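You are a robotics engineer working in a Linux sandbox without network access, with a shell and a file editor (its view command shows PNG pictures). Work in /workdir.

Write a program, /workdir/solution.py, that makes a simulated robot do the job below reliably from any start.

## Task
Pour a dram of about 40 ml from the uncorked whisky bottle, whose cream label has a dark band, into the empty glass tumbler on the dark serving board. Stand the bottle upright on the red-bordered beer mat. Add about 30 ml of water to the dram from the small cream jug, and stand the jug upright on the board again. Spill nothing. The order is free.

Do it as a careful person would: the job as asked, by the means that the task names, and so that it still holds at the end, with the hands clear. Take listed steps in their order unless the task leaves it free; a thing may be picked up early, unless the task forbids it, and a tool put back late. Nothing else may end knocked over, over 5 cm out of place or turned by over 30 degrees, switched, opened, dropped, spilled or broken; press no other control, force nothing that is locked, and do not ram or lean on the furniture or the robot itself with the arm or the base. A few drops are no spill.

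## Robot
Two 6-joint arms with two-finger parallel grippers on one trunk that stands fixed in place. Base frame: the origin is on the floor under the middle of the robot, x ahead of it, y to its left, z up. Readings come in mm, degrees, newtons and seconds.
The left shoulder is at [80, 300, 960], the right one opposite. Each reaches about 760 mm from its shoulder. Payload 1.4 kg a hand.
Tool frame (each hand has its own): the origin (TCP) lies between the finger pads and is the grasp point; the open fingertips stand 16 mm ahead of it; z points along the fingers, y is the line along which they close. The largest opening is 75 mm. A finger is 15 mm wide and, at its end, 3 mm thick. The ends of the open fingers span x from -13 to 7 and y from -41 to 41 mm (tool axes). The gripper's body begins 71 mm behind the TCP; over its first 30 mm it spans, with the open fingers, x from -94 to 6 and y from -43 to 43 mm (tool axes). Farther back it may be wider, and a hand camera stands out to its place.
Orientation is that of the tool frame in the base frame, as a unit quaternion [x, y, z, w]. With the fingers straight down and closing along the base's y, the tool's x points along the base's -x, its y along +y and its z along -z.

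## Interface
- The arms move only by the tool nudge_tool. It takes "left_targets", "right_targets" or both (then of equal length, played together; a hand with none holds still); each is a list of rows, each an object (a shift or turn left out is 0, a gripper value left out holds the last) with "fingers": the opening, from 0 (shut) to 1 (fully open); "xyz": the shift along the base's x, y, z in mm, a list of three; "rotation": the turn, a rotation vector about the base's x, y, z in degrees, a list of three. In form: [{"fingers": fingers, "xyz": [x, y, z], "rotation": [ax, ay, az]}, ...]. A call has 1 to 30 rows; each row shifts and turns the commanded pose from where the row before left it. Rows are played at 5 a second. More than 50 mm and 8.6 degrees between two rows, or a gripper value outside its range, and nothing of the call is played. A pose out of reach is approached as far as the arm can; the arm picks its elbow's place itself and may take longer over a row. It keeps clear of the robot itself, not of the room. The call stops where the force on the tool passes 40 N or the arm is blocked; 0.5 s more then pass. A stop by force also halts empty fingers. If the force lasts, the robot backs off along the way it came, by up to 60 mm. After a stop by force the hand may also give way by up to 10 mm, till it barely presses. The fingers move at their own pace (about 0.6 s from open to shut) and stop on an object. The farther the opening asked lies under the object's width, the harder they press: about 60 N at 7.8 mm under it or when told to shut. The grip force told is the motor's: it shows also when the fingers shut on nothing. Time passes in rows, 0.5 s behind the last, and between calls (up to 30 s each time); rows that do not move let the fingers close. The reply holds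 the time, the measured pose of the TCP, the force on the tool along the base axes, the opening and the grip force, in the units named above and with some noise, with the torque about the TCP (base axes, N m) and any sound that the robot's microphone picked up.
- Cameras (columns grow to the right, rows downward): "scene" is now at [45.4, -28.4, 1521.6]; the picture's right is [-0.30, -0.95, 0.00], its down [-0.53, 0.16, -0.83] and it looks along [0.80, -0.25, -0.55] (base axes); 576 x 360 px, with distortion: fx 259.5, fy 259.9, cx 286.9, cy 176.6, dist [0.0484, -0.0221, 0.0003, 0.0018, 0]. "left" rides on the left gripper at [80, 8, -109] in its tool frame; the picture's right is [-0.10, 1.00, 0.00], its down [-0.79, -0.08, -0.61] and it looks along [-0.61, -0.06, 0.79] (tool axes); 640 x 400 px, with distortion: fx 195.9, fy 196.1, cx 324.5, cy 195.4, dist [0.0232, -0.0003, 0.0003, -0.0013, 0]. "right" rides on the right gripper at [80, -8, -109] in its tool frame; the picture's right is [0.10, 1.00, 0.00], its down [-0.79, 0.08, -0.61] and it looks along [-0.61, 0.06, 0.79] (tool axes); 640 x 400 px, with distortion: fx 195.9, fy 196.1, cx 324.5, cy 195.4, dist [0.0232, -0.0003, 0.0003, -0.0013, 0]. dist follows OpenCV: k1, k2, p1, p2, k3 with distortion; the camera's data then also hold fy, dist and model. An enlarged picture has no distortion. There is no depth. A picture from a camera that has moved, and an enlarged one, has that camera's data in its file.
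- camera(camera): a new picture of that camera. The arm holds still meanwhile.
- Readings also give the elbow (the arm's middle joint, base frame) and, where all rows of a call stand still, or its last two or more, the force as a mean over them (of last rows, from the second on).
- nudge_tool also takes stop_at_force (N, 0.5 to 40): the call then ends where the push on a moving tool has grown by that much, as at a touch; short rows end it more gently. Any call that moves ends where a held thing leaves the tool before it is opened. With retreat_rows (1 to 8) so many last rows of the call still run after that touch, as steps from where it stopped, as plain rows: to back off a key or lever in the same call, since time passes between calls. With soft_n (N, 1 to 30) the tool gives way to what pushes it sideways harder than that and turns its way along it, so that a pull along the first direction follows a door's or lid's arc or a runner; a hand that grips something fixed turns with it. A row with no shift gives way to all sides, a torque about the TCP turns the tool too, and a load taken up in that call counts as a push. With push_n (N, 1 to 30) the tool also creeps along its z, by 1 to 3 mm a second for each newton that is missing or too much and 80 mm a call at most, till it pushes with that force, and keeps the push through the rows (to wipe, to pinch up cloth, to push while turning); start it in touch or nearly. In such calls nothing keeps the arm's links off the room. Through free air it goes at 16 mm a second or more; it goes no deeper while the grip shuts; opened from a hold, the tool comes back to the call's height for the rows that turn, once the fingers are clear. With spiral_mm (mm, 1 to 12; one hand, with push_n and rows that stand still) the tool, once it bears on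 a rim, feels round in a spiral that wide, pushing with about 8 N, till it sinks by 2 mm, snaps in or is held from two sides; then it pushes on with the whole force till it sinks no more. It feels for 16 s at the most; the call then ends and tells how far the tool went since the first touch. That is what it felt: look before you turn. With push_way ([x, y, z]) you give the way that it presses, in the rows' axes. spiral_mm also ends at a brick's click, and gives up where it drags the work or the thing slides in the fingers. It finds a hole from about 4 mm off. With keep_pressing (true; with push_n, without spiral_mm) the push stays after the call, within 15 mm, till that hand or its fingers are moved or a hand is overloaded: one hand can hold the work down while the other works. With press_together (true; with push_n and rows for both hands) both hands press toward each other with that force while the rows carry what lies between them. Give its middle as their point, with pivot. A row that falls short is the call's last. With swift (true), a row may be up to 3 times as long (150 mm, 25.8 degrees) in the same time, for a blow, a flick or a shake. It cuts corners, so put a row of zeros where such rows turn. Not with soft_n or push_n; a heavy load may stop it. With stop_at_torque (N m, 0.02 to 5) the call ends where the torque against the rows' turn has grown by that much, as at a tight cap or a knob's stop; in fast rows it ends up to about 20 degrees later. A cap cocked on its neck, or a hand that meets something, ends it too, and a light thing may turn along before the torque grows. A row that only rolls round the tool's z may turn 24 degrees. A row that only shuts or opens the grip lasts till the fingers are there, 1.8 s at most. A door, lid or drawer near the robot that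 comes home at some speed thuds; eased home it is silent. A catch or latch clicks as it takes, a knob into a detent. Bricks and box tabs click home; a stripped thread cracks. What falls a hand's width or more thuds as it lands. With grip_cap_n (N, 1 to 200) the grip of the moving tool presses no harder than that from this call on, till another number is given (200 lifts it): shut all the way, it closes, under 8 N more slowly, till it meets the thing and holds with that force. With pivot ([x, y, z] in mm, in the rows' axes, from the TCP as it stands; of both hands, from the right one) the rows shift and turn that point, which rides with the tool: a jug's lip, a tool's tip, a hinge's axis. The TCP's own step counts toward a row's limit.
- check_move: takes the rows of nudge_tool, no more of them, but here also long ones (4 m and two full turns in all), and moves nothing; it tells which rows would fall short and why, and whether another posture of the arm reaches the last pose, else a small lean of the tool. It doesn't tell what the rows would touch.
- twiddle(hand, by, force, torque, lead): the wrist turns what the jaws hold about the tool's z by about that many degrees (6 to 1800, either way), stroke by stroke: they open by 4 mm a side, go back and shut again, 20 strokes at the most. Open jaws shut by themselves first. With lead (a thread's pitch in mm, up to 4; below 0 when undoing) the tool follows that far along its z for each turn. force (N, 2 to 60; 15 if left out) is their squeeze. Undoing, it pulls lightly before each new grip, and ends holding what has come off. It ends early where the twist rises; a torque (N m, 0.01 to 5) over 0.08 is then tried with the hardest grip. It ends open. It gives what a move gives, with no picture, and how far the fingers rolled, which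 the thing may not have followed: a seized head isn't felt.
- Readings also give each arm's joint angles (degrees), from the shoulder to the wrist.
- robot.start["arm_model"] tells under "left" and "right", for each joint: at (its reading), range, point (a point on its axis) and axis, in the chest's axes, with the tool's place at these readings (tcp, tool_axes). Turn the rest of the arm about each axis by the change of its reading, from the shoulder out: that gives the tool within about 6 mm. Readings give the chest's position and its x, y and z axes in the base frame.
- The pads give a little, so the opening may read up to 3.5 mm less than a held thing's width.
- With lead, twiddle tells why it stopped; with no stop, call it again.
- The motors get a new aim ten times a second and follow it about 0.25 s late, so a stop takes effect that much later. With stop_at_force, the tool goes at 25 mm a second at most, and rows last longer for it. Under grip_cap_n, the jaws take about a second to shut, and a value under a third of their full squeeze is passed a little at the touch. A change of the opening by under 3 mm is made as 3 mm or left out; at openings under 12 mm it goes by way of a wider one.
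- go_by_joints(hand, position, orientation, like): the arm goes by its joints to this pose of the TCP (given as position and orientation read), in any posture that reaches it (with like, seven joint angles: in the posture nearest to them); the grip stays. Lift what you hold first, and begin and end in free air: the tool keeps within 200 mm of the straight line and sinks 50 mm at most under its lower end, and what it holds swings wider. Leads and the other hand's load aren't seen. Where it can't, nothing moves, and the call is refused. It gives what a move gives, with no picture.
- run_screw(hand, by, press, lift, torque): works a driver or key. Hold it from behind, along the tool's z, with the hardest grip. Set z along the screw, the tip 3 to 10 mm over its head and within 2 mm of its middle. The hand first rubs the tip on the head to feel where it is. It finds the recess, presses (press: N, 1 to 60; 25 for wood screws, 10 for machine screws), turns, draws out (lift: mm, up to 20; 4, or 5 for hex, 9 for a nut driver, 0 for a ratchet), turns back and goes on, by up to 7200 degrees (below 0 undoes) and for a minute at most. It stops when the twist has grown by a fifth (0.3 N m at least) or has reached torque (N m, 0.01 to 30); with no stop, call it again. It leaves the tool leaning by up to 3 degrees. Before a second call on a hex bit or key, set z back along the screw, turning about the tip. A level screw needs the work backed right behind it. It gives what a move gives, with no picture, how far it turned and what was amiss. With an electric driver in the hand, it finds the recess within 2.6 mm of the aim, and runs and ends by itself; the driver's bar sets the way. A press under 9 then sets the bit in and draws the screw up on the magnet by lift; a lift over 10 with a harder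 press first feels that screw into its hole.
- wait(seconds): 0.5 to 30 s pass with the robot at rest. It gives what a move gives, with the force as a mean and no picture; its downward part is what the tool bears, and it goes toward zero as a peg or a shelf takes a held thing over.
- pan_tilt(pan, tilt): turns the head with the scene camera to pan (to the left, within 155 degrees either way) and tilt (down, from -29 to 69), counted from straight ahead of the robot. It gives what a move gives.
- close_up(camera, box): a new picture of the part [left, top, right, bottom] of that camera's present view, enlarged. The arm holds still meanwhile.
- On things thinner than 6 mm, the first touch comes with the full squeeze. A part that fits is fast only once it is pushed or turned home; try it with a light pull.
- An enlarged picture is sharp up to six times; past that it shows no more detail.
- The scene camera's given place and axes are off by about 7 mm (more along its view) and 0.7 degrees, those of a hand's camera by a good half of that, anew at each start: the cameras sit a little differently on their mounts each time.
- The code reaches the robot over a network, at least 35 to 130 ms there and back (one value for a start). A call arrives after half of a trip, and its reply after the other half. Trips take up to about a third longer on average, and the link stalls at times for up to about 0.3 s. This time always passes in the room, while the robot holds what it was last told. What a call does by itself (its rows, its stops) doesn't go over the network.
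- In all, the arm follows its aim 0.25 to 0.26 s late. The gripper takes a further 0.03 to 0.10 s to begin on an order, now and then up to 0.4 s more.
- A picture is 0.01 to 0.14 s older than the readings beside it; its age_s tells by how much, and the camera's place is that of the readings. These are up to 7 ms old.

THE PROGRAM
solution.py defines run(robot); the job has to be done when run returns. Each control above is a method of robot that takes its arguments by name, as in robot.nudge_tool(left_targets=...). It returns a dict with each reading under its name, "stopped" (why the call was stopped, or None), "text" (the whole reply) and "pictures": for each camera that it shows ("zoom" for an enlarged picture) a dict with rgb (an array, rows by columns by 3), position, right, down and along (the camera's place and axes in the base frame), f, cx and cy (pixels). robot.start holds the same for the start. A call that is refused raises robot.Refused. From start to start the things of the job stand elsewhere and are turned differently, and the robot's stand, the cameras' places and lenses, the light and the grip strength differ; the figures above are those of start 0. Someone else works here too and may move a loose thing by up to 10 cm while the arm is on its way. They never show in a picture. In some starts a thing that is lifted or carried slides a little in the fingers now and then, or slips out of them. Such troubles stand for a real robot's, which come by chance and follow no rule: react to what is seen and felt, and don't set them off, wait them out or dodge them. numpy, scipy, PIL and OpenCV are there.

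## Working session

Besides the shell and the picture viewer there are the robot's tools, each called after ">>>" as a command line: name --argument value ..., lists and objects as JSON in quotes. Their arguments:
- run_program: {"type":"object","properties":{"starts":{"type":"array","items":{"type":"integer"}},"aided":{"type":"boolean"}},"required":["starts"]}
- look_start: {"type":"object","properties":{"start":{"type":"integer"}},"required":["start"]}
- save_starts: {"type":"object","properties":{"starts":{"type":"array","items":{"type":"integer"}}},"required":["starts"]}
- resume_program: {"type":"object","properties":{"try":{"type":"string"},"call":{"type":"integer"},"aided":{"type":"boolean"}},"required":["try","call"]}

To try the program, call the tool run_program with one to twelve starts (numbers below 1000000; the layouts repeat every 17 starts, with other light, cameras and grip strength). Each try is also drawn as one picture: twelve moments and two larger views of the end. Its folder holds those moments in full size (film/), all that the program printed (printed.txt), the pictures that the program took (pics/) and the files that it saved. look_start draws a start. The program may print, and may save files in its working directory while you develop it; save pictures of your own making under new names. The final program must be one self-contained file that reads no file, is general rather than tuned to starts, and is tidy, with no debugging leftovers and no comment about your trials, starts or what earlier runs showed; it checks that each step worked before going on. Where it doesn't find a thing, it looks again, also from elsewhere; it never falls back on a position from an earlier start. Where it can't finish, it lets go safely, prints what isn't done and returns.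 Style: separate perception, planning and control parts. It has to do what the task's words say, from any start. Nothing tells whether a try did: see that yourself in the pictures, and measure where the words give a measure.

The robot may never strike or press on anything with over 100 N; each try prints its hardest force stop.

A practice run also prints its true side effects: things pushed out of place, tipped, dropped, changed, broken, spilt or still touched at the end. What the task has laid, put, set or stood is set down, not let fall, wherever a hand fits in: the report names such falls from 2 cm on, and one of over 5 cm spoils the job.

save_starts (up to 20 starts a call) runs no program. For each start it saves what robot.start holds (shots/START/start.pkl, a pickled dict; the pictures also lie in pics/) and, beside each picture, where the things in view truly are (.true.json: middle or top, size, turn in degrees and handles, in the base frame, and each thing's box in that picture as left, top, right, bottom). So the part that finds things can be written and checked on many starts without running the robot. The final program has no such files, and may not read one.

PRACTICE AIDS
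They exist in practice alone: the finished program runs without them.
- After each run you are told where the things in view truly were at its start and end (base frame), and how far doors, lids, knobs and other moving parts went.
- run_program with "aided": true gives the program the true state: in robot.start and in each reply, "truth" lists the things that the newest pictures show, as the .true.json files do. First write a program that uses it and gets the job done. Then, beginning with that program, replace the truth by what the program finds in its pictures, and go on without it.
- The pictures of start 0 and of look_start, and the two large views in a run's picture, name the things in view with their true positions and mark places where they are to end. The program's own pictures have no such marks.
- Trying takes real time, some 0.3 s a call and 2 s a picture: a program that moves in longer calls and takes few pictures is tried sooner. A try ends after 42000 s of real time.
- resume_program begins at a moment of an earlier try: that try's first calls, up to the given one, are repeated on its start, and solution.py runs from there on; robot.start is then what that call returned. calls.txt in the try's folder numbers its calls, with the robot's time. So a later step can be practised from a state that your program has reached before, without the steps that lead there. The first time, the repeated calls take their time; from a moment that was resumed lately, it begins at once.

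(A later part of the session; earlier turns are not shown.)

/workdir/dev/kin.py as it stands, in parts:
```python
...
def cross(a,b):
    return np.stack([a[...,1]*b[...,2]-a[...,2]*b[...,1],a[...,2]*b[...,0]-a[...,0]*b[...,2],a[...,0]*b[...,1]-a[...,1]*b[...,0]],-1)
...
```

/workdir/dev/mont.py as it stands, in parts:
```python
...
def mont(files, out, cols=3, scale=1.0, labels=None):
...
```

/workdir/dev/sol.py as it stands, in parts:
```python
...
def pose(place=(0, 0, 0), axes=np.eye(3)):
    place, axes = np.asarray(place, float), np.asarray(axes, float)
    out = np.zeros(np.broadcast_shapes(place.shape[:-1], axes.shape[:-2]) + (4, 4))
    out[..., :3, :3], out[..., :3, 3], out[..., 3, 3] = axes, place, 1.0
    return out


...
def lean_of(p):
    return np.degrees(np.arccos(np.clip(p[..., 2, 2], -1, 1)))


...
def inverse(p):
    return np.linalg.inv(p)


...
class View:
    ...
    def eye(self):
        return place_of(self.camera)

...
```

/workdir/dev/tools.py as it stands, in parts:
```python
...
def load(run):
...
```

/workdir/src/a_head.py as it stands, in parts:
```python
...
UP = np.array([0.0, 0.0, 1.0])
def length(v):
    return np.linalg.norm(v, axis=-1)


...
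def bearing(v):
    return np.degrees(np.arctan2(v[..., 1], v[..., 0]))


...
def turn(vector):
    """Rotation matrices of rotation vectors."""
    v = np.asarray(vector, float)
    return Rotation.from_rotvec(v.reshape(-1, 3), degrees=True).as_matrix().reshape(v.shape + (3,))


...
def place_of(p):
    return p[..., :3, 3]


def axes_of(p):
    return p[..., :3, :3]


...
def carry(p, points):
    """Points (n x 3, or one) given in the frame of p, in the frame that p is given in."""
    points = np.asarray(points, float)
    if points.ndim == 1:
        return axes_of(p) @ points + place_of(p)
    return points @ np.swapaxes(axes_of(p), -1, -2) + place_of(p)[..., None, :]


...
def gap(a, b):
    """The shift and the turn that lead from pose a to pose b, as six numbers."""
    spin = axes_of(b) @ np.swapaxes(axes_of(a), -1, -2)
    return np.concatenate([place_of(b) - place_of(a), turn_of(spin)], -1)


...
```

```bash
cd /workdir; cat dev/base0.py; cat dev/e3.py; cat dev/t10.py; cat dev/show.py
```

```text
import numpy as np, pickle, json, cv2
from scipy.spatial.transform import Rotation as Rot
VERB=False
UP=np.array([0,0,1.])
def unit(v):
    v=np.asarray(v,float); return v/np.linalg.norm(v,axis=-1,keepdims=True)
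def turn(v): return Rot.from_rotvec(np.asarray(v,float),degrees=True).as_matrix()
def turn_of(R): return Rot.from_matrix(R).as_rotvec(degrees=True)
def hand_axes(heading,pitch,roll=0):
    level=np.array([[0,0,1.],[0,1,0],[-1,0,0]])
    return turn([0,0,heading])@turn([0,pitch,0])@level@turn([0,0,roll])
def proj(p, X):
    d=np.asarray(X,float)-p['position']
    x=d@p['right']/(d@p['along']); y=d@p['down']/(d@p['along'])
    if 'dist' in p:
        k1,k2,p1,p2,k3=p['dist']; r2=x*x+y*y; s=1+k1*r2+k2*r2*r2
        x,y=x*s+2*p1*x*y+p2*(r2+2*x*x), y*s+p1*(r2+2*y*y)+2*p2*x*y
    return np.stack([p['cx']+p['f']*x, p['cy']+p.get('fy',p['f'])*y],-1)
class Rig:
    def __init__(s,robot):
        s.robot=robot; s.r=robot.start; s.log=[]; s.n=0
        s.cmd={h:s.pose(h) for h in('left','right')}
        s.truth={}
        s.note(robot.start,'start',0)
    def note(s,r,tag,inc=1):
        s.n+=inc
        if 'left_position' in r: s.r=r
        for t in r.get('truth') or []:
            if 'centre' in t and (t['name']!='whisky bottle' or t['size'][2]==274) and not (t['name']=='cork stopper' and t['centre'][2]>1200): s.truth[t['name']]=t
        s.log.append(dict(n=s.n,tag=tag,r={k:v for k,v in s.r.items() if k not in('pictures','text')},truth=dict(s.truth),cmd=dict(s.cmd),pics={k:{a:b for a,b in p.items() if a!='rgb'} for k,p in r['pictures'].items()}))
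        return r
    def pose(s,h): return np.array(s.r[h+'_position']),Rot.from_quat(s.r[h+'_orientation']).as_matrix()
    def move(s,goals,fingers=None,step=30,ang=6,**kw):
        n=1
        for h,(p,R) in goals.items():
            p0,R0=s.cmd[h]
            n=max(n,int(np.ceil(np.linalg.norm(p-p0)/step)),int(np.ceil(np.linalg.norm(turn_of(R@R0.T))/ang)))
        rows={}
        for h,(p,R) in goals.items():
            p0,R0=s.cmd[h]
            row={'xyz':((np.array(p)-p0)/n).tolist(),'rotation':(turn_of(R@R0.T)/n).tolist()}
            if fingers is not None: row['fingers']=fingers
            rows[h+'_targets']=[row]*n
            s.cmd[h]=(np.array(p,float),R)
        for i in range(0,n,30):
            r=s.note(s.robot.nudge_tool(**{k:v[i:i+30] for k,v in rows.items()},**kw),'move')
            if r['stopped']: print('STOP',r['stopped']); break
        for h in goals: s.report(h)
        return r
    def report(s,h):
        p,R=s.pose(h); pc,Rc=s.cmd[h]
        if VERB: print(s.n,s.r["time_s"],h,p,'err',(p-pc).round(1),turn_of(R@Rc.T).round(1),'F',s.r[h+'_wrist_force'],'q',s.r[h+'_joint angles'],'open',s.r[h+'_opening'],s.r[h+'_grasp_force'])
    def cam(s,c,tag=''):
        return s.note(s.robot.camera(camera=c),tag or c)['pictures'][c]
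    def zoom(s,c,p,X,z,tag=''):
        u,v=proj(p,X); H,W=p['rgb'].shape[:2]; w=W/2/z; h=H/2/z
        u=np.clip(u,w,W-w); v=np.clip(v,h,H-h)
        return s.note(s.robot.close_up(camera=c,box=[float(u-w),float(v-h),float(u+w),float(v+h)]),tag or c+'_zoom')['pictures']['zoom']
    def save(s): pickle.dump(s.log,open('log.pkl','wb'))
def settle(g,h,p,R,n=3):
    for i in range(n):
        pm,Rm=g.pose(h)
        if np.linalg.norm(pm-p)<1: break
        pc,Rc=g.cmd[h]; g.move({h:(pc+(p-pm),R@Rm.T@Rc)})
def run(robot):
    global VERB; VERB=True
    g=Rig(robot)
    try:
        g.move({'left':([290,340,960],hand_axes(0,90)),'right':([280,-340,960],hand_axes(0,90))})
        g.move({'left':([300,350,1080],hand_axes(-20,55)),'right':([300,-350,1080],hand_axes(25,55))})
        g.note(robot.pan_tilt(pan=0,tilt=42),'pt')
        p=g.cam('scene')
        b=np.array([702,117,903.]); t=np.array([614,-23,931.])
        R=hand_axes(-16,10); d=turn([0,0,-16])[:,0]; G=b+[0,0,105]
        g.move({'left':(G-110*d+[0,0,20],R),'right':([450,-100,1000],hand_axes(25,40))})
        g.move({'left':(G-60*d,R)}); settle(g,'left',G-60*d,R); g.cam('left','pre')
        g.move({'left':(g.cmd['left'][0]+68*d,g.cmd['left'][1])},step=8); g.cam('left','in')
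        g.move({'left':g.cmd['left']},fingers=0); g.cam('left','shut')
        pm,Rm=g.pose('left'); top=Rm.T@(b+[0,0,274]-pm)
        g.move({'left':(g.cmd['left'][0]+[0,0,50],g.cmd['left'][1])},step=10); g.cam('left','lift')
        side=np.cross(d,UP)
        def at(a,hgt):
            Ra=turn(d*a)@Rm; return (t+[0,0,88+hgt]-side*12-Ra@top,Ra)
        q=g.cam('right','obs'); g.zoom('right',q,t+[0,0,60],3.5,'z0')
        for a,hg in((10,210),(40,150),(60,80),(70,50)): g.move({'left':at(a,hg)},step=15,ang=4)
        g.cam('left','tilt')
        for a in list(range(72,92)):
            g.move({'left':at(a,45)}); g.zoom('right',q,t+[0,0,60],3.5,'z%d'%a)
            g.zoom('scene',p,t+[0,30,70],4,'s%d'%a)
        g.move({'left':at(75,50)}); g.zoom('right',q,t+[0,0,60],3.5,'zend');g.zoom('scene',p,t+[0,30,70],4,'send')
        for a,hg in((60,80),(40,150),(0,210)): g.move({'left':at(a,hg)},step=15,ang=4)
        g.cam('left','back')
        g.move({'left':(pm+[0,0,30],Rm)},step=15)
        for i in range(10): g.move({'left':(g.cmd['left'][0]-[0,0,4],Rm)})
        g.move({'left':g.cmd['left']},fingers=1)
    finally: g.save()
from tools import *
from kin import Chain as Ch, LIVE
def hide(v,H,opening):
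    for b in gripper_blocks(opening): cv2.fillConvexPoly(v.free,cv2.convexHull(v.project(carry(H,b)).astype(np.int32)),0)
def read(l,h): return pose(l['r'][h+'_position'],Rotation.from_quat(l['r'][h+'_orientation']).as_matrix())
out=[];ims=[]
for run in sorted(glob.glob('../runs/00[4568]_*')):
    L=load(os.path.basename(run)); T=truth(L[-1]['truth'])
    if len(T)<6: continue
    for h in('left','right'):
        v=L[0]['views'][h]; M0=inverse(read(L[0],h))@v.camera; v0=View(v.rgb,M0,v.focal,v.centre,v.dist); o=finger_outline()
        st=climb(lambda st,w:v0.match(o,pose(st),2*w).mean(1)-0.004*((st/3.5)**2).sum(1),(3.5,3.5,3.5)); M=shifted(M0,-st)
        for l in L[1:]:
            if h not in l['views'] or l['n']<5: continue
            v=l['views'][h]; H=v.camera@inverse(M0); v.camera=H@M; hide(v,H,75)
            w,info=square_up(v,yaw_of(T['board']),(8.75,)*3); v.camera=nudged(v.camera,np.r_[0,0,0,w],place_of(H))
            for sp,b in(((9,9,9,.2,.2,.5),5),((2,2,2,.15,.15,.3),1)):
                O=np.vstack([np.hstack([carry(P,o[:,:3]),o[:,3:]@axes_of(P).T]) for n,P in T.items() for o in [outline_in(v,n,P)[::2]]])
                s=climb(lambda st,w:v.match(O,nudged(np.eye(4),st,v.eye),b*w).mean(1)-.001*((st/sp)**2).sum(1),sp)
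                v.camera=inverse(nudged(np.eye(4),s,v.eye))@v.camera
            e=gap(H,v.camera@inverse(M)); sc=v.match(O,np.eye(4)).mean()
            out.append((run,h,l['n'],np.array(l['r'][h+'_joint angles'])[LIVE],e,sc,Ch(L[0]['r']['arm_model'][h],np.array(L[0]['r']['chest position']))))
            if len(out)<=12 or '008' in run or 'start3' in run: print(run[8:],h,l['n'],e,'%.2f'%sc)
            if 'start2' in run: ims.append(draw(v,T)*np.maximum(v.free,.6)[...,None])
pickle.dump(out,open('H.pkl','wb')); mont([i.astype(np.uint8) for i in ims],'m1.png',2)
import sys
from core import *
from mont import mont
run=glob.glob('../runs/'+sys.argv[1])[0]; L=load(run); pats=sys.argv[4:]
sel=[l for l in L if 'view' in l and l['n']>0 and any((p==str(l['n'])) or (not p.isdigit() and p in l['tag']) for p in pats)]
mont([l['file'] for l in sel],'m1.png',int(sys.argv[2]),float(sys.argv[3]),[f"{l['n']} {l['tag']}" for l in sel])
```

```bash
cd /workdir/dev; sed -e 's/range(72,92)/range(86,104)/' -e 's/VERB=True/VERB=False/' e3.py > e5.py; cat base0.py e5.py > ../solution.py; ls ../runs | tail -5; cat mont.py; cat core.py | head -60
```

```text
007_start5
008_start5
009_start5
010_start22
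010_start5
import sys, cv2, numpy as np
def mont(files, out, cols=3, scale=1.0, labels=None):
    ims=[cv2.imread(f) if isinstance(f,str) else f for f in files]
    h=max(i.shape[0] for i in ims); w=max(i.shape[1] for i in ims)
    rows=(len(ims)+cols-1)//cols
    M=np.zeros((rows*h,cols*w,3),np.uint8)
    for k,i in enumerate(ims):
        i=i.copy()
        cv2.putText(i,str(labels[k] if labels else (files[k][-28:] if isinstance(files[k],str) else k)),(5,15),0,0.5,(0,255,0),1)
        M[k//cols*h:k//cols*h+i.shape[0],k%cols*w:k%cols*w+i.shape[1]]=i
    if scale!=1: M=cv2.resize(M,None,fx=scale,fy=scale,interpolation=cv2.INTER_AREA if scale<1 else cv2.INTER_CUBIC)
    cv2.imwrite(out,M)
if __name__=='__main__':
    mont(sys.argv[4:],sys.argv[1],int(sys.argv[2]),float(sys.argv[3]))
import numpy as np, cv2, pickle, glob, json, os
from scipy.spatial.transform import Rotation as Rot
UP=np.array([0,0,1.])
def unit(v):
    v=np.asarray(v,float); return v/np.maximum(np.linalg.norm(v,axis=-1,keepdims=True),1e-9)
def turn(v): return Rot.from_rotvec(np.asarray(v,float),degrees=True).as_matrix()
def turn_of(R): return Rot.from_matrix(R).as_rotvec(degrees=True)
class View:
    def __init__(s,p):
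        s.rgb=np.asarray(p['rgb']); s.place=np.array(p['position'],float)
        s.axes=Rot.from_matrix(np.stack([p['right'],p['down'],p['along']],1)).as_matrix()
        s.f=np.array([p['f'],p.get('fy',p['f'])]); s.c=np.array([p['cx'],p['cy']])
        s.dist=np.array(p['dist'],float) if 'dist' in p else None
    def project(s,X):
        d=(np.asarray(X,float)-s.place)@s.axes
        z=np.maximum(d[...,2],1); x,y=d[...,0]/z,d[...,1]/z
        if s.dist is not None:
            k1,k2,p1,p2,_=s.dist; r2=np.minimum(x*x+y*y,4); g=1+k1*r2+k2*r2*r2
            x,y=x*g+2*p1*x*y+p2*(r2+2*x*x), y*g+p1*(r2+2*y*y)+2*p2*x*y
        return np.stack([x,y],-1)*s.f+s.c
    def rays(s,uv):
        uv=np.asarray(uv,float); q=(uv-s.c)/s.f
        if s.dist is not None: q=cv2.undistortPoints(q.reshape(-1,1,2),np.eye(3),s.dist).reshape(uv.shape)
        return unit(np.concatenate([q,np.ones_like(q[...,:1])],-1))@s.axes.T
    def on_level(s,uv,z):
        r=s.rays(uv); return s.place+r*((z-s.place[2])/r[...,2:])
def load(run):
    L=pickle.load(open(run+'/log.pkl','rb')); out=[]
    files=sorted(f for f in glob.glob(run+'/pics/*.png') if '/000_' not in f); k=0
    for l in L:
        l['views']={}
        for c,p in l['pics'].items():
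            if l['n']==0: f=f'{run}/pics/000_{c}.png'
            else:
                if k>=len(files): continue
                f=files[k]; k+=1
            l['file']=f
            l['views'][c]=l['view']=View(dict(p,rgb=cv2.imread(f)[...,::-1].copy()))
    return L
def segments(v,minlen=15):
    g=np.sqrt(v.rgb.astype(np.float32).mean(2)/255)*255
    seg=cv2.createLineSegmentDetector(cv2.LSD_REFINE_STD,0.8,0.6,1.2).detect(g.astype(np.uint8))[0].reshape(-1,2,2)
    ln=np.linalg.norm(seg[:,0]-seg[:,1],axis=1)
    return seg[ln>minlen],ln[ln>minlen]
GRIP=np.array([[270,160],[145,270],[215,400],[420,400],[500,270],[378,160],[355,170],[355,255],[290,255],[290,170]],np.float32)
def manhattan(v,yaw,hand,span=9):
    seg,ln=segments(v)
    if hand:
        keep=np.array([cv2.pointPolygonTest(GRIP,tuple(map(float,m)),False)<0 for m in seg.mean(1)]); seg,ln=seg[keep],ln[keep]
    r=v.rays(seg); m=unit(np.cross(r[:,0],r[:,1])); mid=unit(r.sum(1))
    A=turn([0,0,yaw])
    g=np.arange(-span,span+.1,1.); cand=np.stack(np.meshgrid(g,g,g),-1).reshape(-1,3)
    Rs=turn(cand); D=np.einsum('nji,jk->nik',Rs,A)
    lever=np.sqrt(1-(mid@A)**2)+1e-3
    e=np.abs(np.einsum('si,nik->nsk',m,D))/lever
    w=np.minimum(ln,100)
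    sc=(np.exp(-(e.min(2)/0.02)**2)*w).sum(1); R=Rs[sc.argmax()]
    for it in range(12):
        mm=m@R.T; e=mm@A/lever; k=np.abs(e).argmin(1); i=np.arange(len(k)); e=e[i,k]
        J=np.cross(mm,A.T[k])/lever[i,k][:,None]
```

>>> run_program --starts '[5]' --aided true

```text
start 5: the program ran to its end; ended at 62 s after 96 calls; force stops 0; side effects: none; picture: runs/011_start5/film.png
truly, at the start (base frame, mm): 
truly, at the end (base frame, mm):
```

```bash
cd /workdir/dev; python3 - <<'E'
from tools import *
L=load('011*')
def rd(l): return pose(l['r']['left_position'],Rotation.from_quat(l['r']['left_orientation']).as_matrix())
H0=rd([l for l in L if l['tag']=='shut'][0])
print([(l['tag'],l['r']['time_s'],round(float(lean_of(rd(l)@inverse(H0))),1)) for l in L if l['tag'].startswith('z')])
E
python3 show.py '011*' 3 0.8 z88 z91 z94 z96 z98 z100 z102 z103 zend
```

```text
[('z0', 17.5, 5.7), ('z86', 26.4, 82.1), ('z87', 27.4, 82.9), ('z88', 28.3, 83.8), ('z89', 29.2, 85.0), ('z90', 30.2, 85.5), ('z91', 31.1, 86.9), ('z92', 32.1, 88.0), ('z93', 33.2, 88.9), ('z94', 34.2, 90.0), ('z95', 35.1, 90.8), ('z96', 36.1, 91.9), ('z97', 37.0, 92.8), ('z98', 38.0, 93.8), ('z99', 39.0, 94.9), ('z100', 39.9, 95.9), ('z101', 40.8, 97.1), ('z102', 41.7, 98.4), ('z103', 42.7, 99.2), ('zend', 44.5, 73.7)]
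```

View /workdir/dev/m1.png

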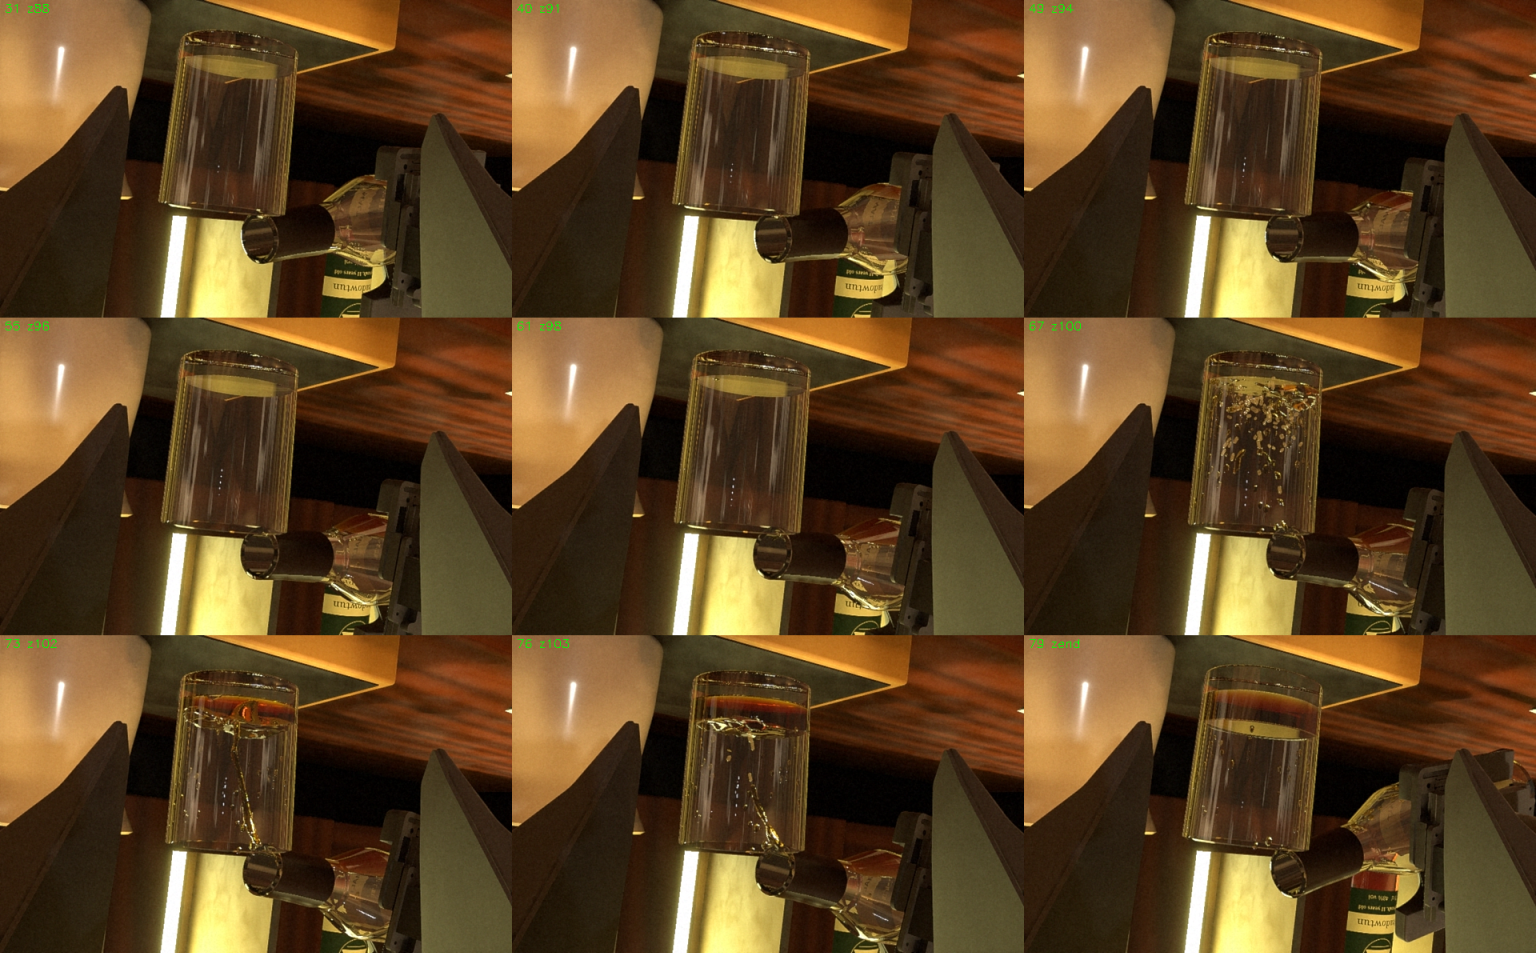

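```bash
cd /workdir/dev; python3 - <<'E'
from tools import *
L=load('011*')
ims=[];lab=[]
for t in 'z98 z99 z100 z101 z102 z103 zend'.split():
    l=[l for l in L if l['tag']==t][0]
    im=cv2.imread(l['file'])[20:380,190:430][::-1,::-1]; ims.append(cv2.resize(im,None,fx=1.6,fy=1.6,interpolation=cv2.INTER_CUBIC)); lab.append(t)
mont(ims,'m1.png',4,1,lab)
ims=[cv2.imread([l for l in L if l['tag']==t][0]['file']) for t in 's98 s100 s102 send'.split()]
mont(ims,'m2.png',2,1)
E
ls ../runs/011_start5; head -c 600 ../runs/011_start5/calls.txt
```

```text
calls.txt
film
film.png
log.pkl
pics
printed.txt
solution.py
1 1.6 s nudge_tool
2 3.8 s nudge_tool
3 4.9 s pan_tilt
4 5.0 s camera
5 8.2 s nudge_tool
6 9.2 s nudge_tool
7 10.0 s nudge_tool
8 10.9 s nudge_tool
9 11.8 s nudge_tool
10 11.9 s camera
11 14.3 s nudge_tool
12 14.3 s camera
13 15.8 s nudge_tool
14 15.9 s camera
15 17.5 s nudge_tool
16 17.6 s camera
17 17.6 s camera
18 17.7 s close_up
19 20.2 s nudge_tool
20 22.4 s nudge_tool
21 23.9 s nudge_tool
22 25.1 s nudge_tool
23 25.2 s camera
24 26.4 s nudge_tool
25 26.4 s close_up
26 26.6 s close_up
27 27.4 s nudge_tool
28 27.4 s close_up
29 27.5 s close_up
30 28.3 s nudge_tool
31 28.4 s close_up
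32 28.
```

View /workdir/dev/m1.png

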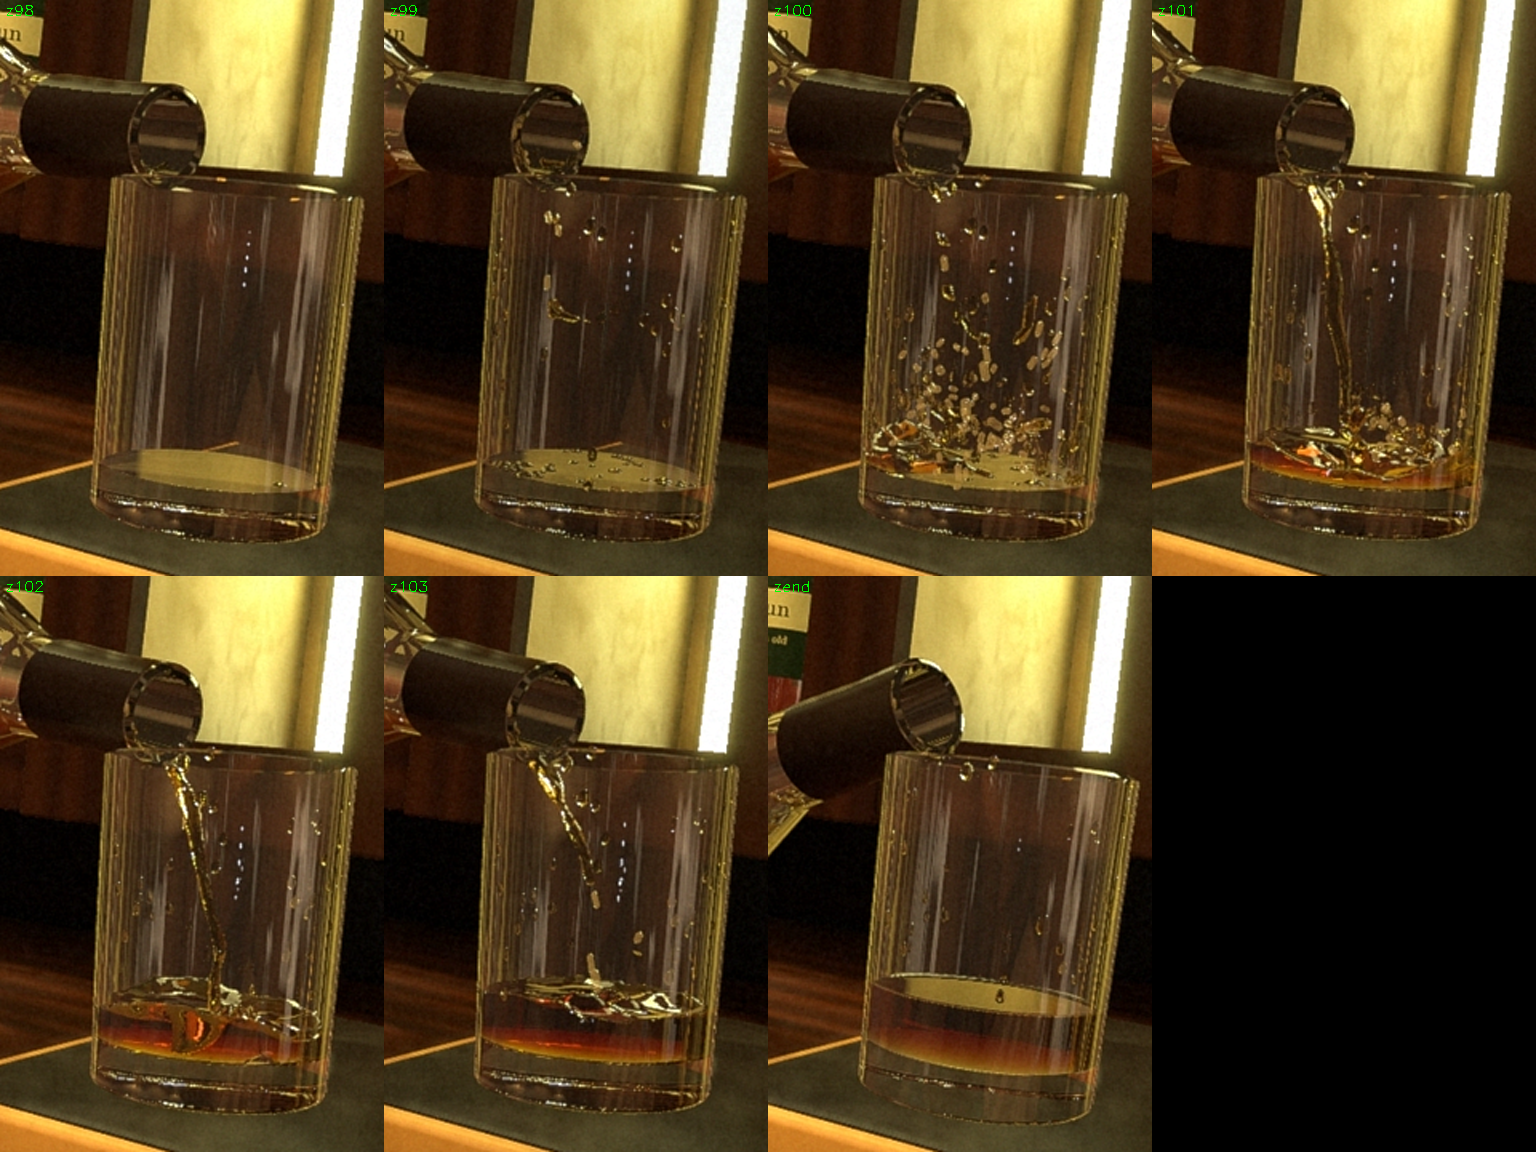

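View /workdir/dev/m2.png

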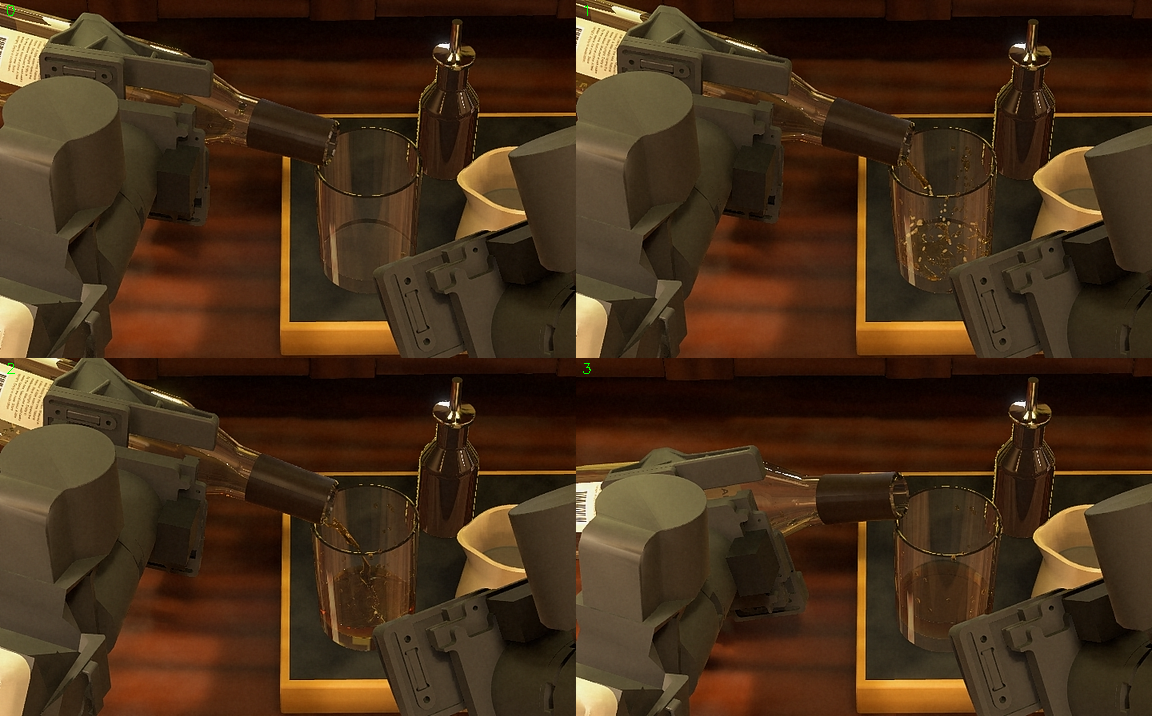

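```bash
cd /workdir; cat > src/ab_arm.py <<'E'
# ======================================================================================
# Geometry: the arms
# ======================================================================================
# Joints are counted alike for both arms: swing, shoulder, elbow, wrist pitch, yaw and roll.

LINKS = np.array([(0, 0, 0), (20, 0, 0), (0, 0, 264), (245, 0, 60), (74, 0, 0), (0, 0, 0)], float)
JOINT_AXES = np.eye(3)[[2, 1, 1, 1, 2, 0]]
JOINT_RANGE = np.array([(-100, -88, -64, -88, -88, -118), (100, 118, 85, 88, 88, 118)], float)
FLANGE = pose((166.5, 0, -44), [[0, 0, 1], [0, 1, 0], [-1, 0, 0]])


def hand_pose(place, heading, pitch):
    """A hand that points along heading and pitch degrees down, with its camera underneath."""
    return pose(place, turn(heading * UP) @ turn((0, pitch, 0)) @ axes_of(FLANGE))


class Chain:
    """The kinematics of one arm. All methods take stacks of poses or joint angles as well."""

    def __init__(self, root):
        self.root = np.asarray(root, float)

    def frames(self, joints):
        frame, frames = pose(self.root), []
        for k in range(6):
            frame = frame @ pose(LINKS[k], turn(joints[..., k, None] * JOINT_AXES[k]))
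            frames.append(frame)
        return np.stack(frames, -3)

    def hand(self, joints):
        return self.frames(joints)[..., 5, :, :] @ FLANGE

    def joints(self, hand):
        flange = hand @ inverse(FLANGE)
        wrist = place_of(flange) - self.root
        swing = bearing(wrist)
        axes = turn(np.multiply.outer(-swing, UP)) @ axes_of(flange)
        dip = np.arctan2(-axes[..., 2, 0], axes[..., 0, 0])
        out = length(wrist[..., :2]) - LINKS[1, 0] - LINKS[4, 0] * np.cos(dip)
        high = wrist[..., 2] + LINKS[4, 0] * np.sin(dip)
        upper, fore = length(LINKS[2]), length(LINKS[3])
        bend = np.arccos(np.clip((out ** 2 + high ** 2 - upper ** 2 - fore ** 2)
                                 / (2 * upper * fore), -1, 1))
        shoulder = np.arctan2(out, high) - np.arctan2(fore * np.sin(bend),
                                                      upper + fore * np.cos(bend))
        elbow = bend - np.arctan2(LINKS[3, 0], LINKS[3, 2])
        return np.degrees(np.stack([
            np.radians(swing), shoulder, elbow, dip - shoulder - elbow,
            np.arcsin(np.clip(axes[..., 1, 0], -1, 1)),
            np.arctan2(-axes[..., 1, 2], axes[..., 1, 1])], -1))

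    def jacobian(self, joints, point=(0, 0, 0)):
        """The shift and turn of a point of the tool frame for one degree of each joint."""
        frames = self.frames(joints)
        at = carry(frames[..., 5, :, :] @ FLANGE, point)
        axes = (axes_of(frames) @ JOINT_AXES[..., None])[..., 0]
        shifts = np.radians(np.cross(axes, at[..., None, :] - place_of(frames)))
        return np.swapaxes(np.concatenate([shifts, axes], -1), -1, -2)


def joint_room(joints):
    """The degrees that are left to the nearest end of a joint's range."""
    return np.minimum(joints - JOINT_RANGE[0], JOINT_RANGE[1] - joints).min(-1)


E
mv src/a_head.py src/a0_head.py; mv src/ab_arm.py src/a1_arm.py
cd dev; cat > t11.py <<'E'
from tools import *
import kin
def rd(l,h): return pose(l['r'][h+'_position'],Rotation.from_quat(l['r'][h+'_orientation']).as_matrix())
def mine(q,h):
    s=1 if h=='left' else -1
    return np.array([-s*q[0],q[1],q[2]-90,q[3],s*(q[4]-90),-s*q[5]])
C={'left':Chain((60,300,960)),'right':Chain((60,-300,960))}
for run in('011*','010_start22','008*'):
  L=load(run)
  for h in C:
    d=np.array([C[h].joints(rd(l,h))-mine(np.array(l['r'][h+'_joint angles'])[kin.LIVE],h) for l in L])
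    print(h,d.mean(0),d.std(0),np.abs(gap(C[h].hand(C[h].joints(rd(L[-1],h))),rd(L[-1],h))).max())
H=pickle.load(open('H.pkl','rb'))
X=[]
for run,h in sorted({(o[0],o[1]) for o in H}):
    S=[o for o in H if o[:2]==(run,h) and o[5]>.2]
    if len(S)<2: continue
    A=np.vstack([np.hstack([C[h].jacobian(mine(o[3],h)),np.eye(6)[:,:3]]) for o in S]); y=np.concatenate([o[4] for o in S]); w=np.tile([1/2,1/2,1/2,1/.3,1/.3,1/.3],len(S))
    P=np.diag(1/np.array([2,2,2,3,3,5,2,2,2.])**2)
    x=np.linalg.solve((A.T*w**2)@A+P,(A.T*w**2)@y); r=(y-A@x).reshape(-1,6); X.append(x)
    print(run[8:],h,len(S),x,'|',np.sqrt((r**2).mean(0)))
print(np.sqrt((np.array(X)**2).mean(0)),np.mean(X,0))
E
python3 t11.py
```

```text
left [-0.01 -0.05  0.06 -0.03  0.    0.  ] [0.04 0.04 0.08 0.1  0.07 0.05] 2.2737367544323206e-13
right [ 0.03 -0.1   0.06 -0.01 -0.02  0.01] [0.02 0.03 0.02 0.02 0.01 0.01] 2.842170943040401e-14
left [-0.   -0.04  0.03  0.01  0.   -0.  ] [0.04 0.04 0.08 0.09 0.08 0.04] 1.1368683772161603e-13
right [-0.08 -0.04 -0.02  0.08  0.1  -0.06] [0.01 0.01 0.02 0.02 0.   0.01] 4.547473508864641e-13
left [ 0.02  0.03 -0.06  0.09 -0.02  0.06] [0.05 0.04 0.1  0.1  0.07 0.09] 2.2737367544323206e-13
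right [-0.01 -0.04 -0.01  0.04  0.02  0.02] [0.04 0.03 0.06 0.08 0.07 0.05] 5.684341886080802e-14
004_start0 left 2 [ 0.65  0.82  0.33  1.24 -1.67  1.06  4.26 -1.53  0.74] | [3.07 2.39 1.86 0.15 0.33 0.16]
004_start0 right 2 [ 0.23 -1.78  1.48 -2.01 -0.62 -1.37 -1.45  0.85 -0.8 ] | [0.87 1.27 0.86 0.24 0.13 0.08]
004_start1 left 2 [ 0.09  0.06  1.43  0.2   0.34 -0.66  5.53 -3.67  0.03] | [3.94 4.92 1.29 0.17 0.12 0.31]
004_start1 right 2 [-0.33 -1.88  1.56 -1.71 -0.88  1.13 -0.58  0.81 -0.62] | [0.5  0.46 0.33 0.13 0.08 0.23]
004_start2 left 2 [ 1.42  1.05  0.87  0.49 -2.26 -6.35  1.28 -0.66  0.79] | [2.32 0.7  1.67 0.26 0.16 0.5 ]
004_start2 right 2 [ 0.26 -0.18  0.62 -1.31 -0.31  0.62 -1.68 -1.42 -0.01] | [1.05 1.28 0.17 0.23 0.2  0.24]
005_start10 left 2 [ 1.59  1.61 -0.36  2.73 -2.18  1.15  4.72 -2.12 -0.53] | [2.48 3.5  0.97 0.15 0.07 0.1 ]
005_start10 right 2 [ 0.43  2.1  -0.54  2.94 -0.82 -0.44  4.87 -0.24  0.32] | [2.47 4.49 0.67 0.14 0.26 0.18]
005_start11 left 2 [-0.18 -0.98  1.4  -0.8   0.94  3.16 -0.55 -1.78 -0.53] | [0.27 1.25 0.79 0.28 0.18 0.34]
005_start11 right 2 [ 0.37 -1.11  1.24 -2.7  -0.3   0.79 -4.16 -2.46 -0.35] | [2.12 2.71 0.22 0.23 0.22 0.09]
005_start12 left 2 [ 0.5   0.94  0.35  0.86 -0.58  4.46  3.2  -3.56 -0.83] | [1.71 2.64 0.43 0.19 0.18 0.23]
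005_start12 right 2 [-0.87 -0.98  0.88 -0.77  1.13  1.52 -1.29 -0.37 -0.46] | [0.83 0.68 0.47 0.04 0.07 0.21]
005_start13 left 2 [ 0.78 -2.68  1.55 -2.97 -0.64  0.32 -5.87 -0.06 -0.38] | [2.94 4.71 0.9  0.16 0.13 0.1 ]
005_start13 right 2 [ 0.13 -1.    1.1  -1.45 -1.65  0.06 -2.47  0.97 -0.5 ] | [1.28 1.56 0.67 0.32 0.25 0.25]
005_start14 left 2 [-0.46 -0.58  1.42 -1.37  2.25 -1.2  -0.02 -1.8  -0.43] | [0.57 0.96 1.31 0.27 0.11 0.2 ]
005_start14 right 2 [-1.66 -0.56  1.18 -0.62  4.16  1.09 -0.16 -2.93  0.48] | [2.57 1.5  0.85 0.14 0.21 0.15]
005_start3 left 2 [-0.69  1.42 -0.71  2.34  2.18  6.45  4.79 -2.61  0.08] | [2.42 2.57 2.15 0.09 0.15 0.12]
005_start3 right 2 [-0.85 -2.44  1.77 -2.57  0.76  0.65 -3.48 -1.95 -0.61] | [1.74 2.82 0.46 0.19 0.29 0.1 ]
005_start4 left 2 [ 1.19  0.01  0.91 -1.16 -2.62  1.07 -0.16 -0.39 -1.02] | [1.07 0.2  1.66 0.16 0.2  0.03]
005_start4 right 2 [ 0.37  1.52 -0.26  2.67 -0.89 -3.39  5.31  1.42 -0.08] | [2.7  4.37 0.94 0.11 0.15 0.24]
005_start5 left 2 [ 0.95  0.28  0.5  -0.3  -2.32 -0.21  0.73 -0.41  0.06] | [0.7  0.29 0.84 0.19 0.07 0.1 ]
005_start5 right 2 [ 0.05 -0.5   0.97 -0.83 -0.58 -1.35  0.32 -0.08 -0.29] | [0.44 0.44 0.38 0.25 0.29 0.09]
005_start6 left 2 [ 1.42  0.24  0.76  0.15 -3.03  0.3   1.88 -0.41 -0.54] | [0.96 2.   0.69 0.17 0.14 0.21]
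005_start6 right 2 [-0.64  1.04  0.03  2.23 -0.    1.99  3.68  1.98 -0.02] | [1.88 2.3  1.06 0.19 0.15 0.09]
005_start8 left 2 [-0.03  1.25  0.14  2.91  2.01  4.19  6.63 -6.16 -0.84] | [3.53 4.89 1.26 0.22 0.2  0.2 ]
005_start8 right 2 [-0.55  1.5  -0.13  2.66  0.88 -1.6   4.97  2.12  0.14] | [2.5  3.7  0.14 0.32 0.18 0.24]
005_start9 left 2 [ 1.11 -0.14  0.57  0.05 -1.19 -1.56  0.22 -1.61 -0.53] | [0.9  0.86 0.63 0.16 0.21 0.07]
005_start9 right 2 [-0.32 -0.75  1.2  -1.32  0.42  1.07 -1.92 -2.73  0.36] | [2.75 1.73 0.34 0.24 0.23 0.27]
006_start15 left 2 [-0.02 -1.85  2.27 -2.47  0.44  2.24 -1.36 -2.61 -0.71] | [1.21 1.41 0.36 0.3  0.26 0.28]
006_start15 right 2 [-0.35 -0.46  0.87 -0.22 -0.01  3.69  0.79 -1.01 -0.19] | [0.65 1.39 0.1  0.15 0.24 0.07]
006_start16 left 2 [ 0.24 -1.74  1.73 -2.4  -0.22  1.23 -2.46 -0.56 -0.48] | [1.25 1.89 0.89 0.14 0.21 0.12]
006_start16 right 2 [-0.27 -1.32  1.01 -1.76  0.94 -0.54 -3.38  0.17 -0.76] | [1.98 2.16 0.65 0.16 0.15 0.04]
006_start17 left 2 [ 1.12  0.68  0.75  0.42 -2.12  0.68  3.65 -2.72 -0.02] | [2.31 2.45 1.45 0.19 0.19 0.18]
006_start17 right 2 [ 0.56 -1.54  1.14 -1.61 -1.21 -1.63 -1.32 -0.39 -0.48] | [0.66 0.82 0.3  0.1  0.07 0.06]
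006_start34 left 2 [ 0.84  0.65  0.75  0.72 -1.65  1.06  4.02 -2.2   0.27] | [2.72 2.79 0.92 0.17 0.17 0.12]
006_start34 right 2 [ 0.26 -1.58  1.01 -1.54 -1.11 -1.93 -2.55 -0.23 -0.4 ] | [1.34 2.29 0.39 0.03 0.06 0.06]
008_start5 left 4 [ 0.56  0.07  0.06  0.34 -1.56 -0.76 -0.04  1.45 -2.18] | [0.86 0.4  0.8  0.08 0.08 0.08]
008_start5 right 2 [ 0.41 -0.3   0.78 -1.12 -1.12 -1.67 -0.3  -0.25 -0.18] | [0.71 0.26 0.72 0.15 0.04 0.07]
[0.74 1.24 1.05 1.74 1.55 2.29 3.17 1.99 0.61] [ 0.22 -0.24  0.81 -0.26 -0.4   0.4   0.68 -1.03 -0.3 ]
```

```bash
cd /workdir/dev; cat > t12.py <<'E'
from tools import *
import kin
from scipy.optimize import minimize
def mine(q,h):
    s=1 if h=='left' else -1
    return np.array([-s*q[0],q[1],q[2]-90,q[3],s*(q[4]-90),-s*q[5]])
C={'left':Chain((60,300,960)),'right':Chain((60,-300,960))}
H=pickle.load(open('H.pkl','rb'))
G=[]
def skew(v): return np.cross(np.eye(3),v)
def rotabout(P,p):
    R=axes_of(P); return np.vstack([np.radians(np.cross(R.T,-R@np.array(p,float))).T,R])
for run,h in sorted({(o[0],o[1]) for o in H}):
    S=[o for o in H if o[:2]==(run,h) and o[5]>.2]
    if len(S)<2: continue
    A=[]
    for o in S:
        q=mine(o[3],h); P=C[h].hand(q)
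        A.append(np.hstack([C[h].jacobian(q),np.eye(6)[:,:3],np.vstack([axes_of(P),np.zeros((3,3))]),rotabout(P,(-44,0,-166)),rotabout(P,(-44,0,-100)),rotabout(P,(0,0,0)),rotabout(P,(80,0,-109))]))
    G.append((np.vstack(A),np.concatenate([o[4] for o in S]),[a[:,:6] for a in A]))
    if 'start8' in run or 'start13' in run or '008' in run:
        for o in S: print(run[8:],h,mine(o[3],h),o[4])
from scipy.linalg import block_diag
def nll(p):
    s=np.exp(p); sig=np.r_[s[:6],np.repeat(s[6:12],3)]; t=0
    for A,y,J in G:
        K=(A*sig**2)@A.T+np.diag(np.tile(np.repeat(s[12:14]**2,3),len(J)))+block_diag(*[(j*s[14:20]**2)@j.T for j in J])
        t+=y@np.linalg.solve(K,y)+np.linalg.slogdet(K)[1]
    return t
r=minimize(nll,np.log(np.r_[np.ones(12),1,.3,np.ones(6)*.3]),method='L-BFGS-B'); print(np.exp(r.x),r.fun)
E
python3 t12.py
```

```text
005_start13 left [ 37.  -11.4   4.2  76.1 -28.2  51.4] [-7.2   8.16  5.52  2.07 -3.88  0.43]
005_start13 left [-13.6 -30.1  48.4   1.9  -0.4   0.2] [-9.51 -1.38 14.13 -0.69 -4.    0.11]
005_start13 right [-37.7  -9.7   2.3  79.5  30.2 -57.8] [-4.78 -4.1  -2.79 -1.84 -0.38 -0.78]
005_start13 right [34.2  2.6  7.1 41.  -2.7  3.3] [-1.59 -0.06  2.53 -0.68 -2.01 -0.88]
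005_start8 left [ 37.  -10.6   4.   76.4 -28.3  51.5] [ -0.75 -11.01 -10.56   1.33   3.49  -2.58]
005_start8 left [-23.7 -30.4  48.6   1.7  -0.2  -0. ] [ 10.39   4.58 -21.47   6.19   2.19   0.62]
005_start8 right [-37.8  -9.5   1.9  79.5  30.1 -57.7] [ 2.64  9.93 -7.25  2.64  2.25  1.22]
005_start8 right [24.4 -4.2 13.5 41.4  3.6 -4.5] [  1.24  -5.52 -13.45  -2.22   3.2    0.95]
008_start5 left [ -0.6   1.3  26.2 -16.3 -28.6   6. ] [-0.82  2.25 -4.22 -1.12  0.77 -0.96]
008_start5 left [-16.5   5.8 -42.3  86.9 -50.5  44. ] [-3.28  1.62 -1.95 -1.16  1.37 -0.03]
008_start5 left [-16.5   5.8 -42.3  86.9 -50.5  44. ] [-2.14  1.56 -2.51 -1.15  1.36 -0.16]
008_start5 left [-16.5   5.8 -42.3  86.9 -50.5  44. ] [-2.58  1.53 -0.97 -1.14  1.52 -0.02]
008_start5 right [ 29.7  -6.6  35.6  -6.2 -27.5  10.8] [-0.88 -2.46  0.96 -1.48 -0.83  0.01]
008_start5 right [ 33.2   3.5  28.5 -11.1 -13.3   4.9] [-1.71 -1.71 -0.31 -1.62 -1.29 -0.12]
[0.63 0.52 0.88 1.89 1.49 2.35 5.4  2.27 0.3  0.   0.29 0.   1.07 0.   0.   0.08 0.   0.   0.28 0.18] 1040.7528752195365
```

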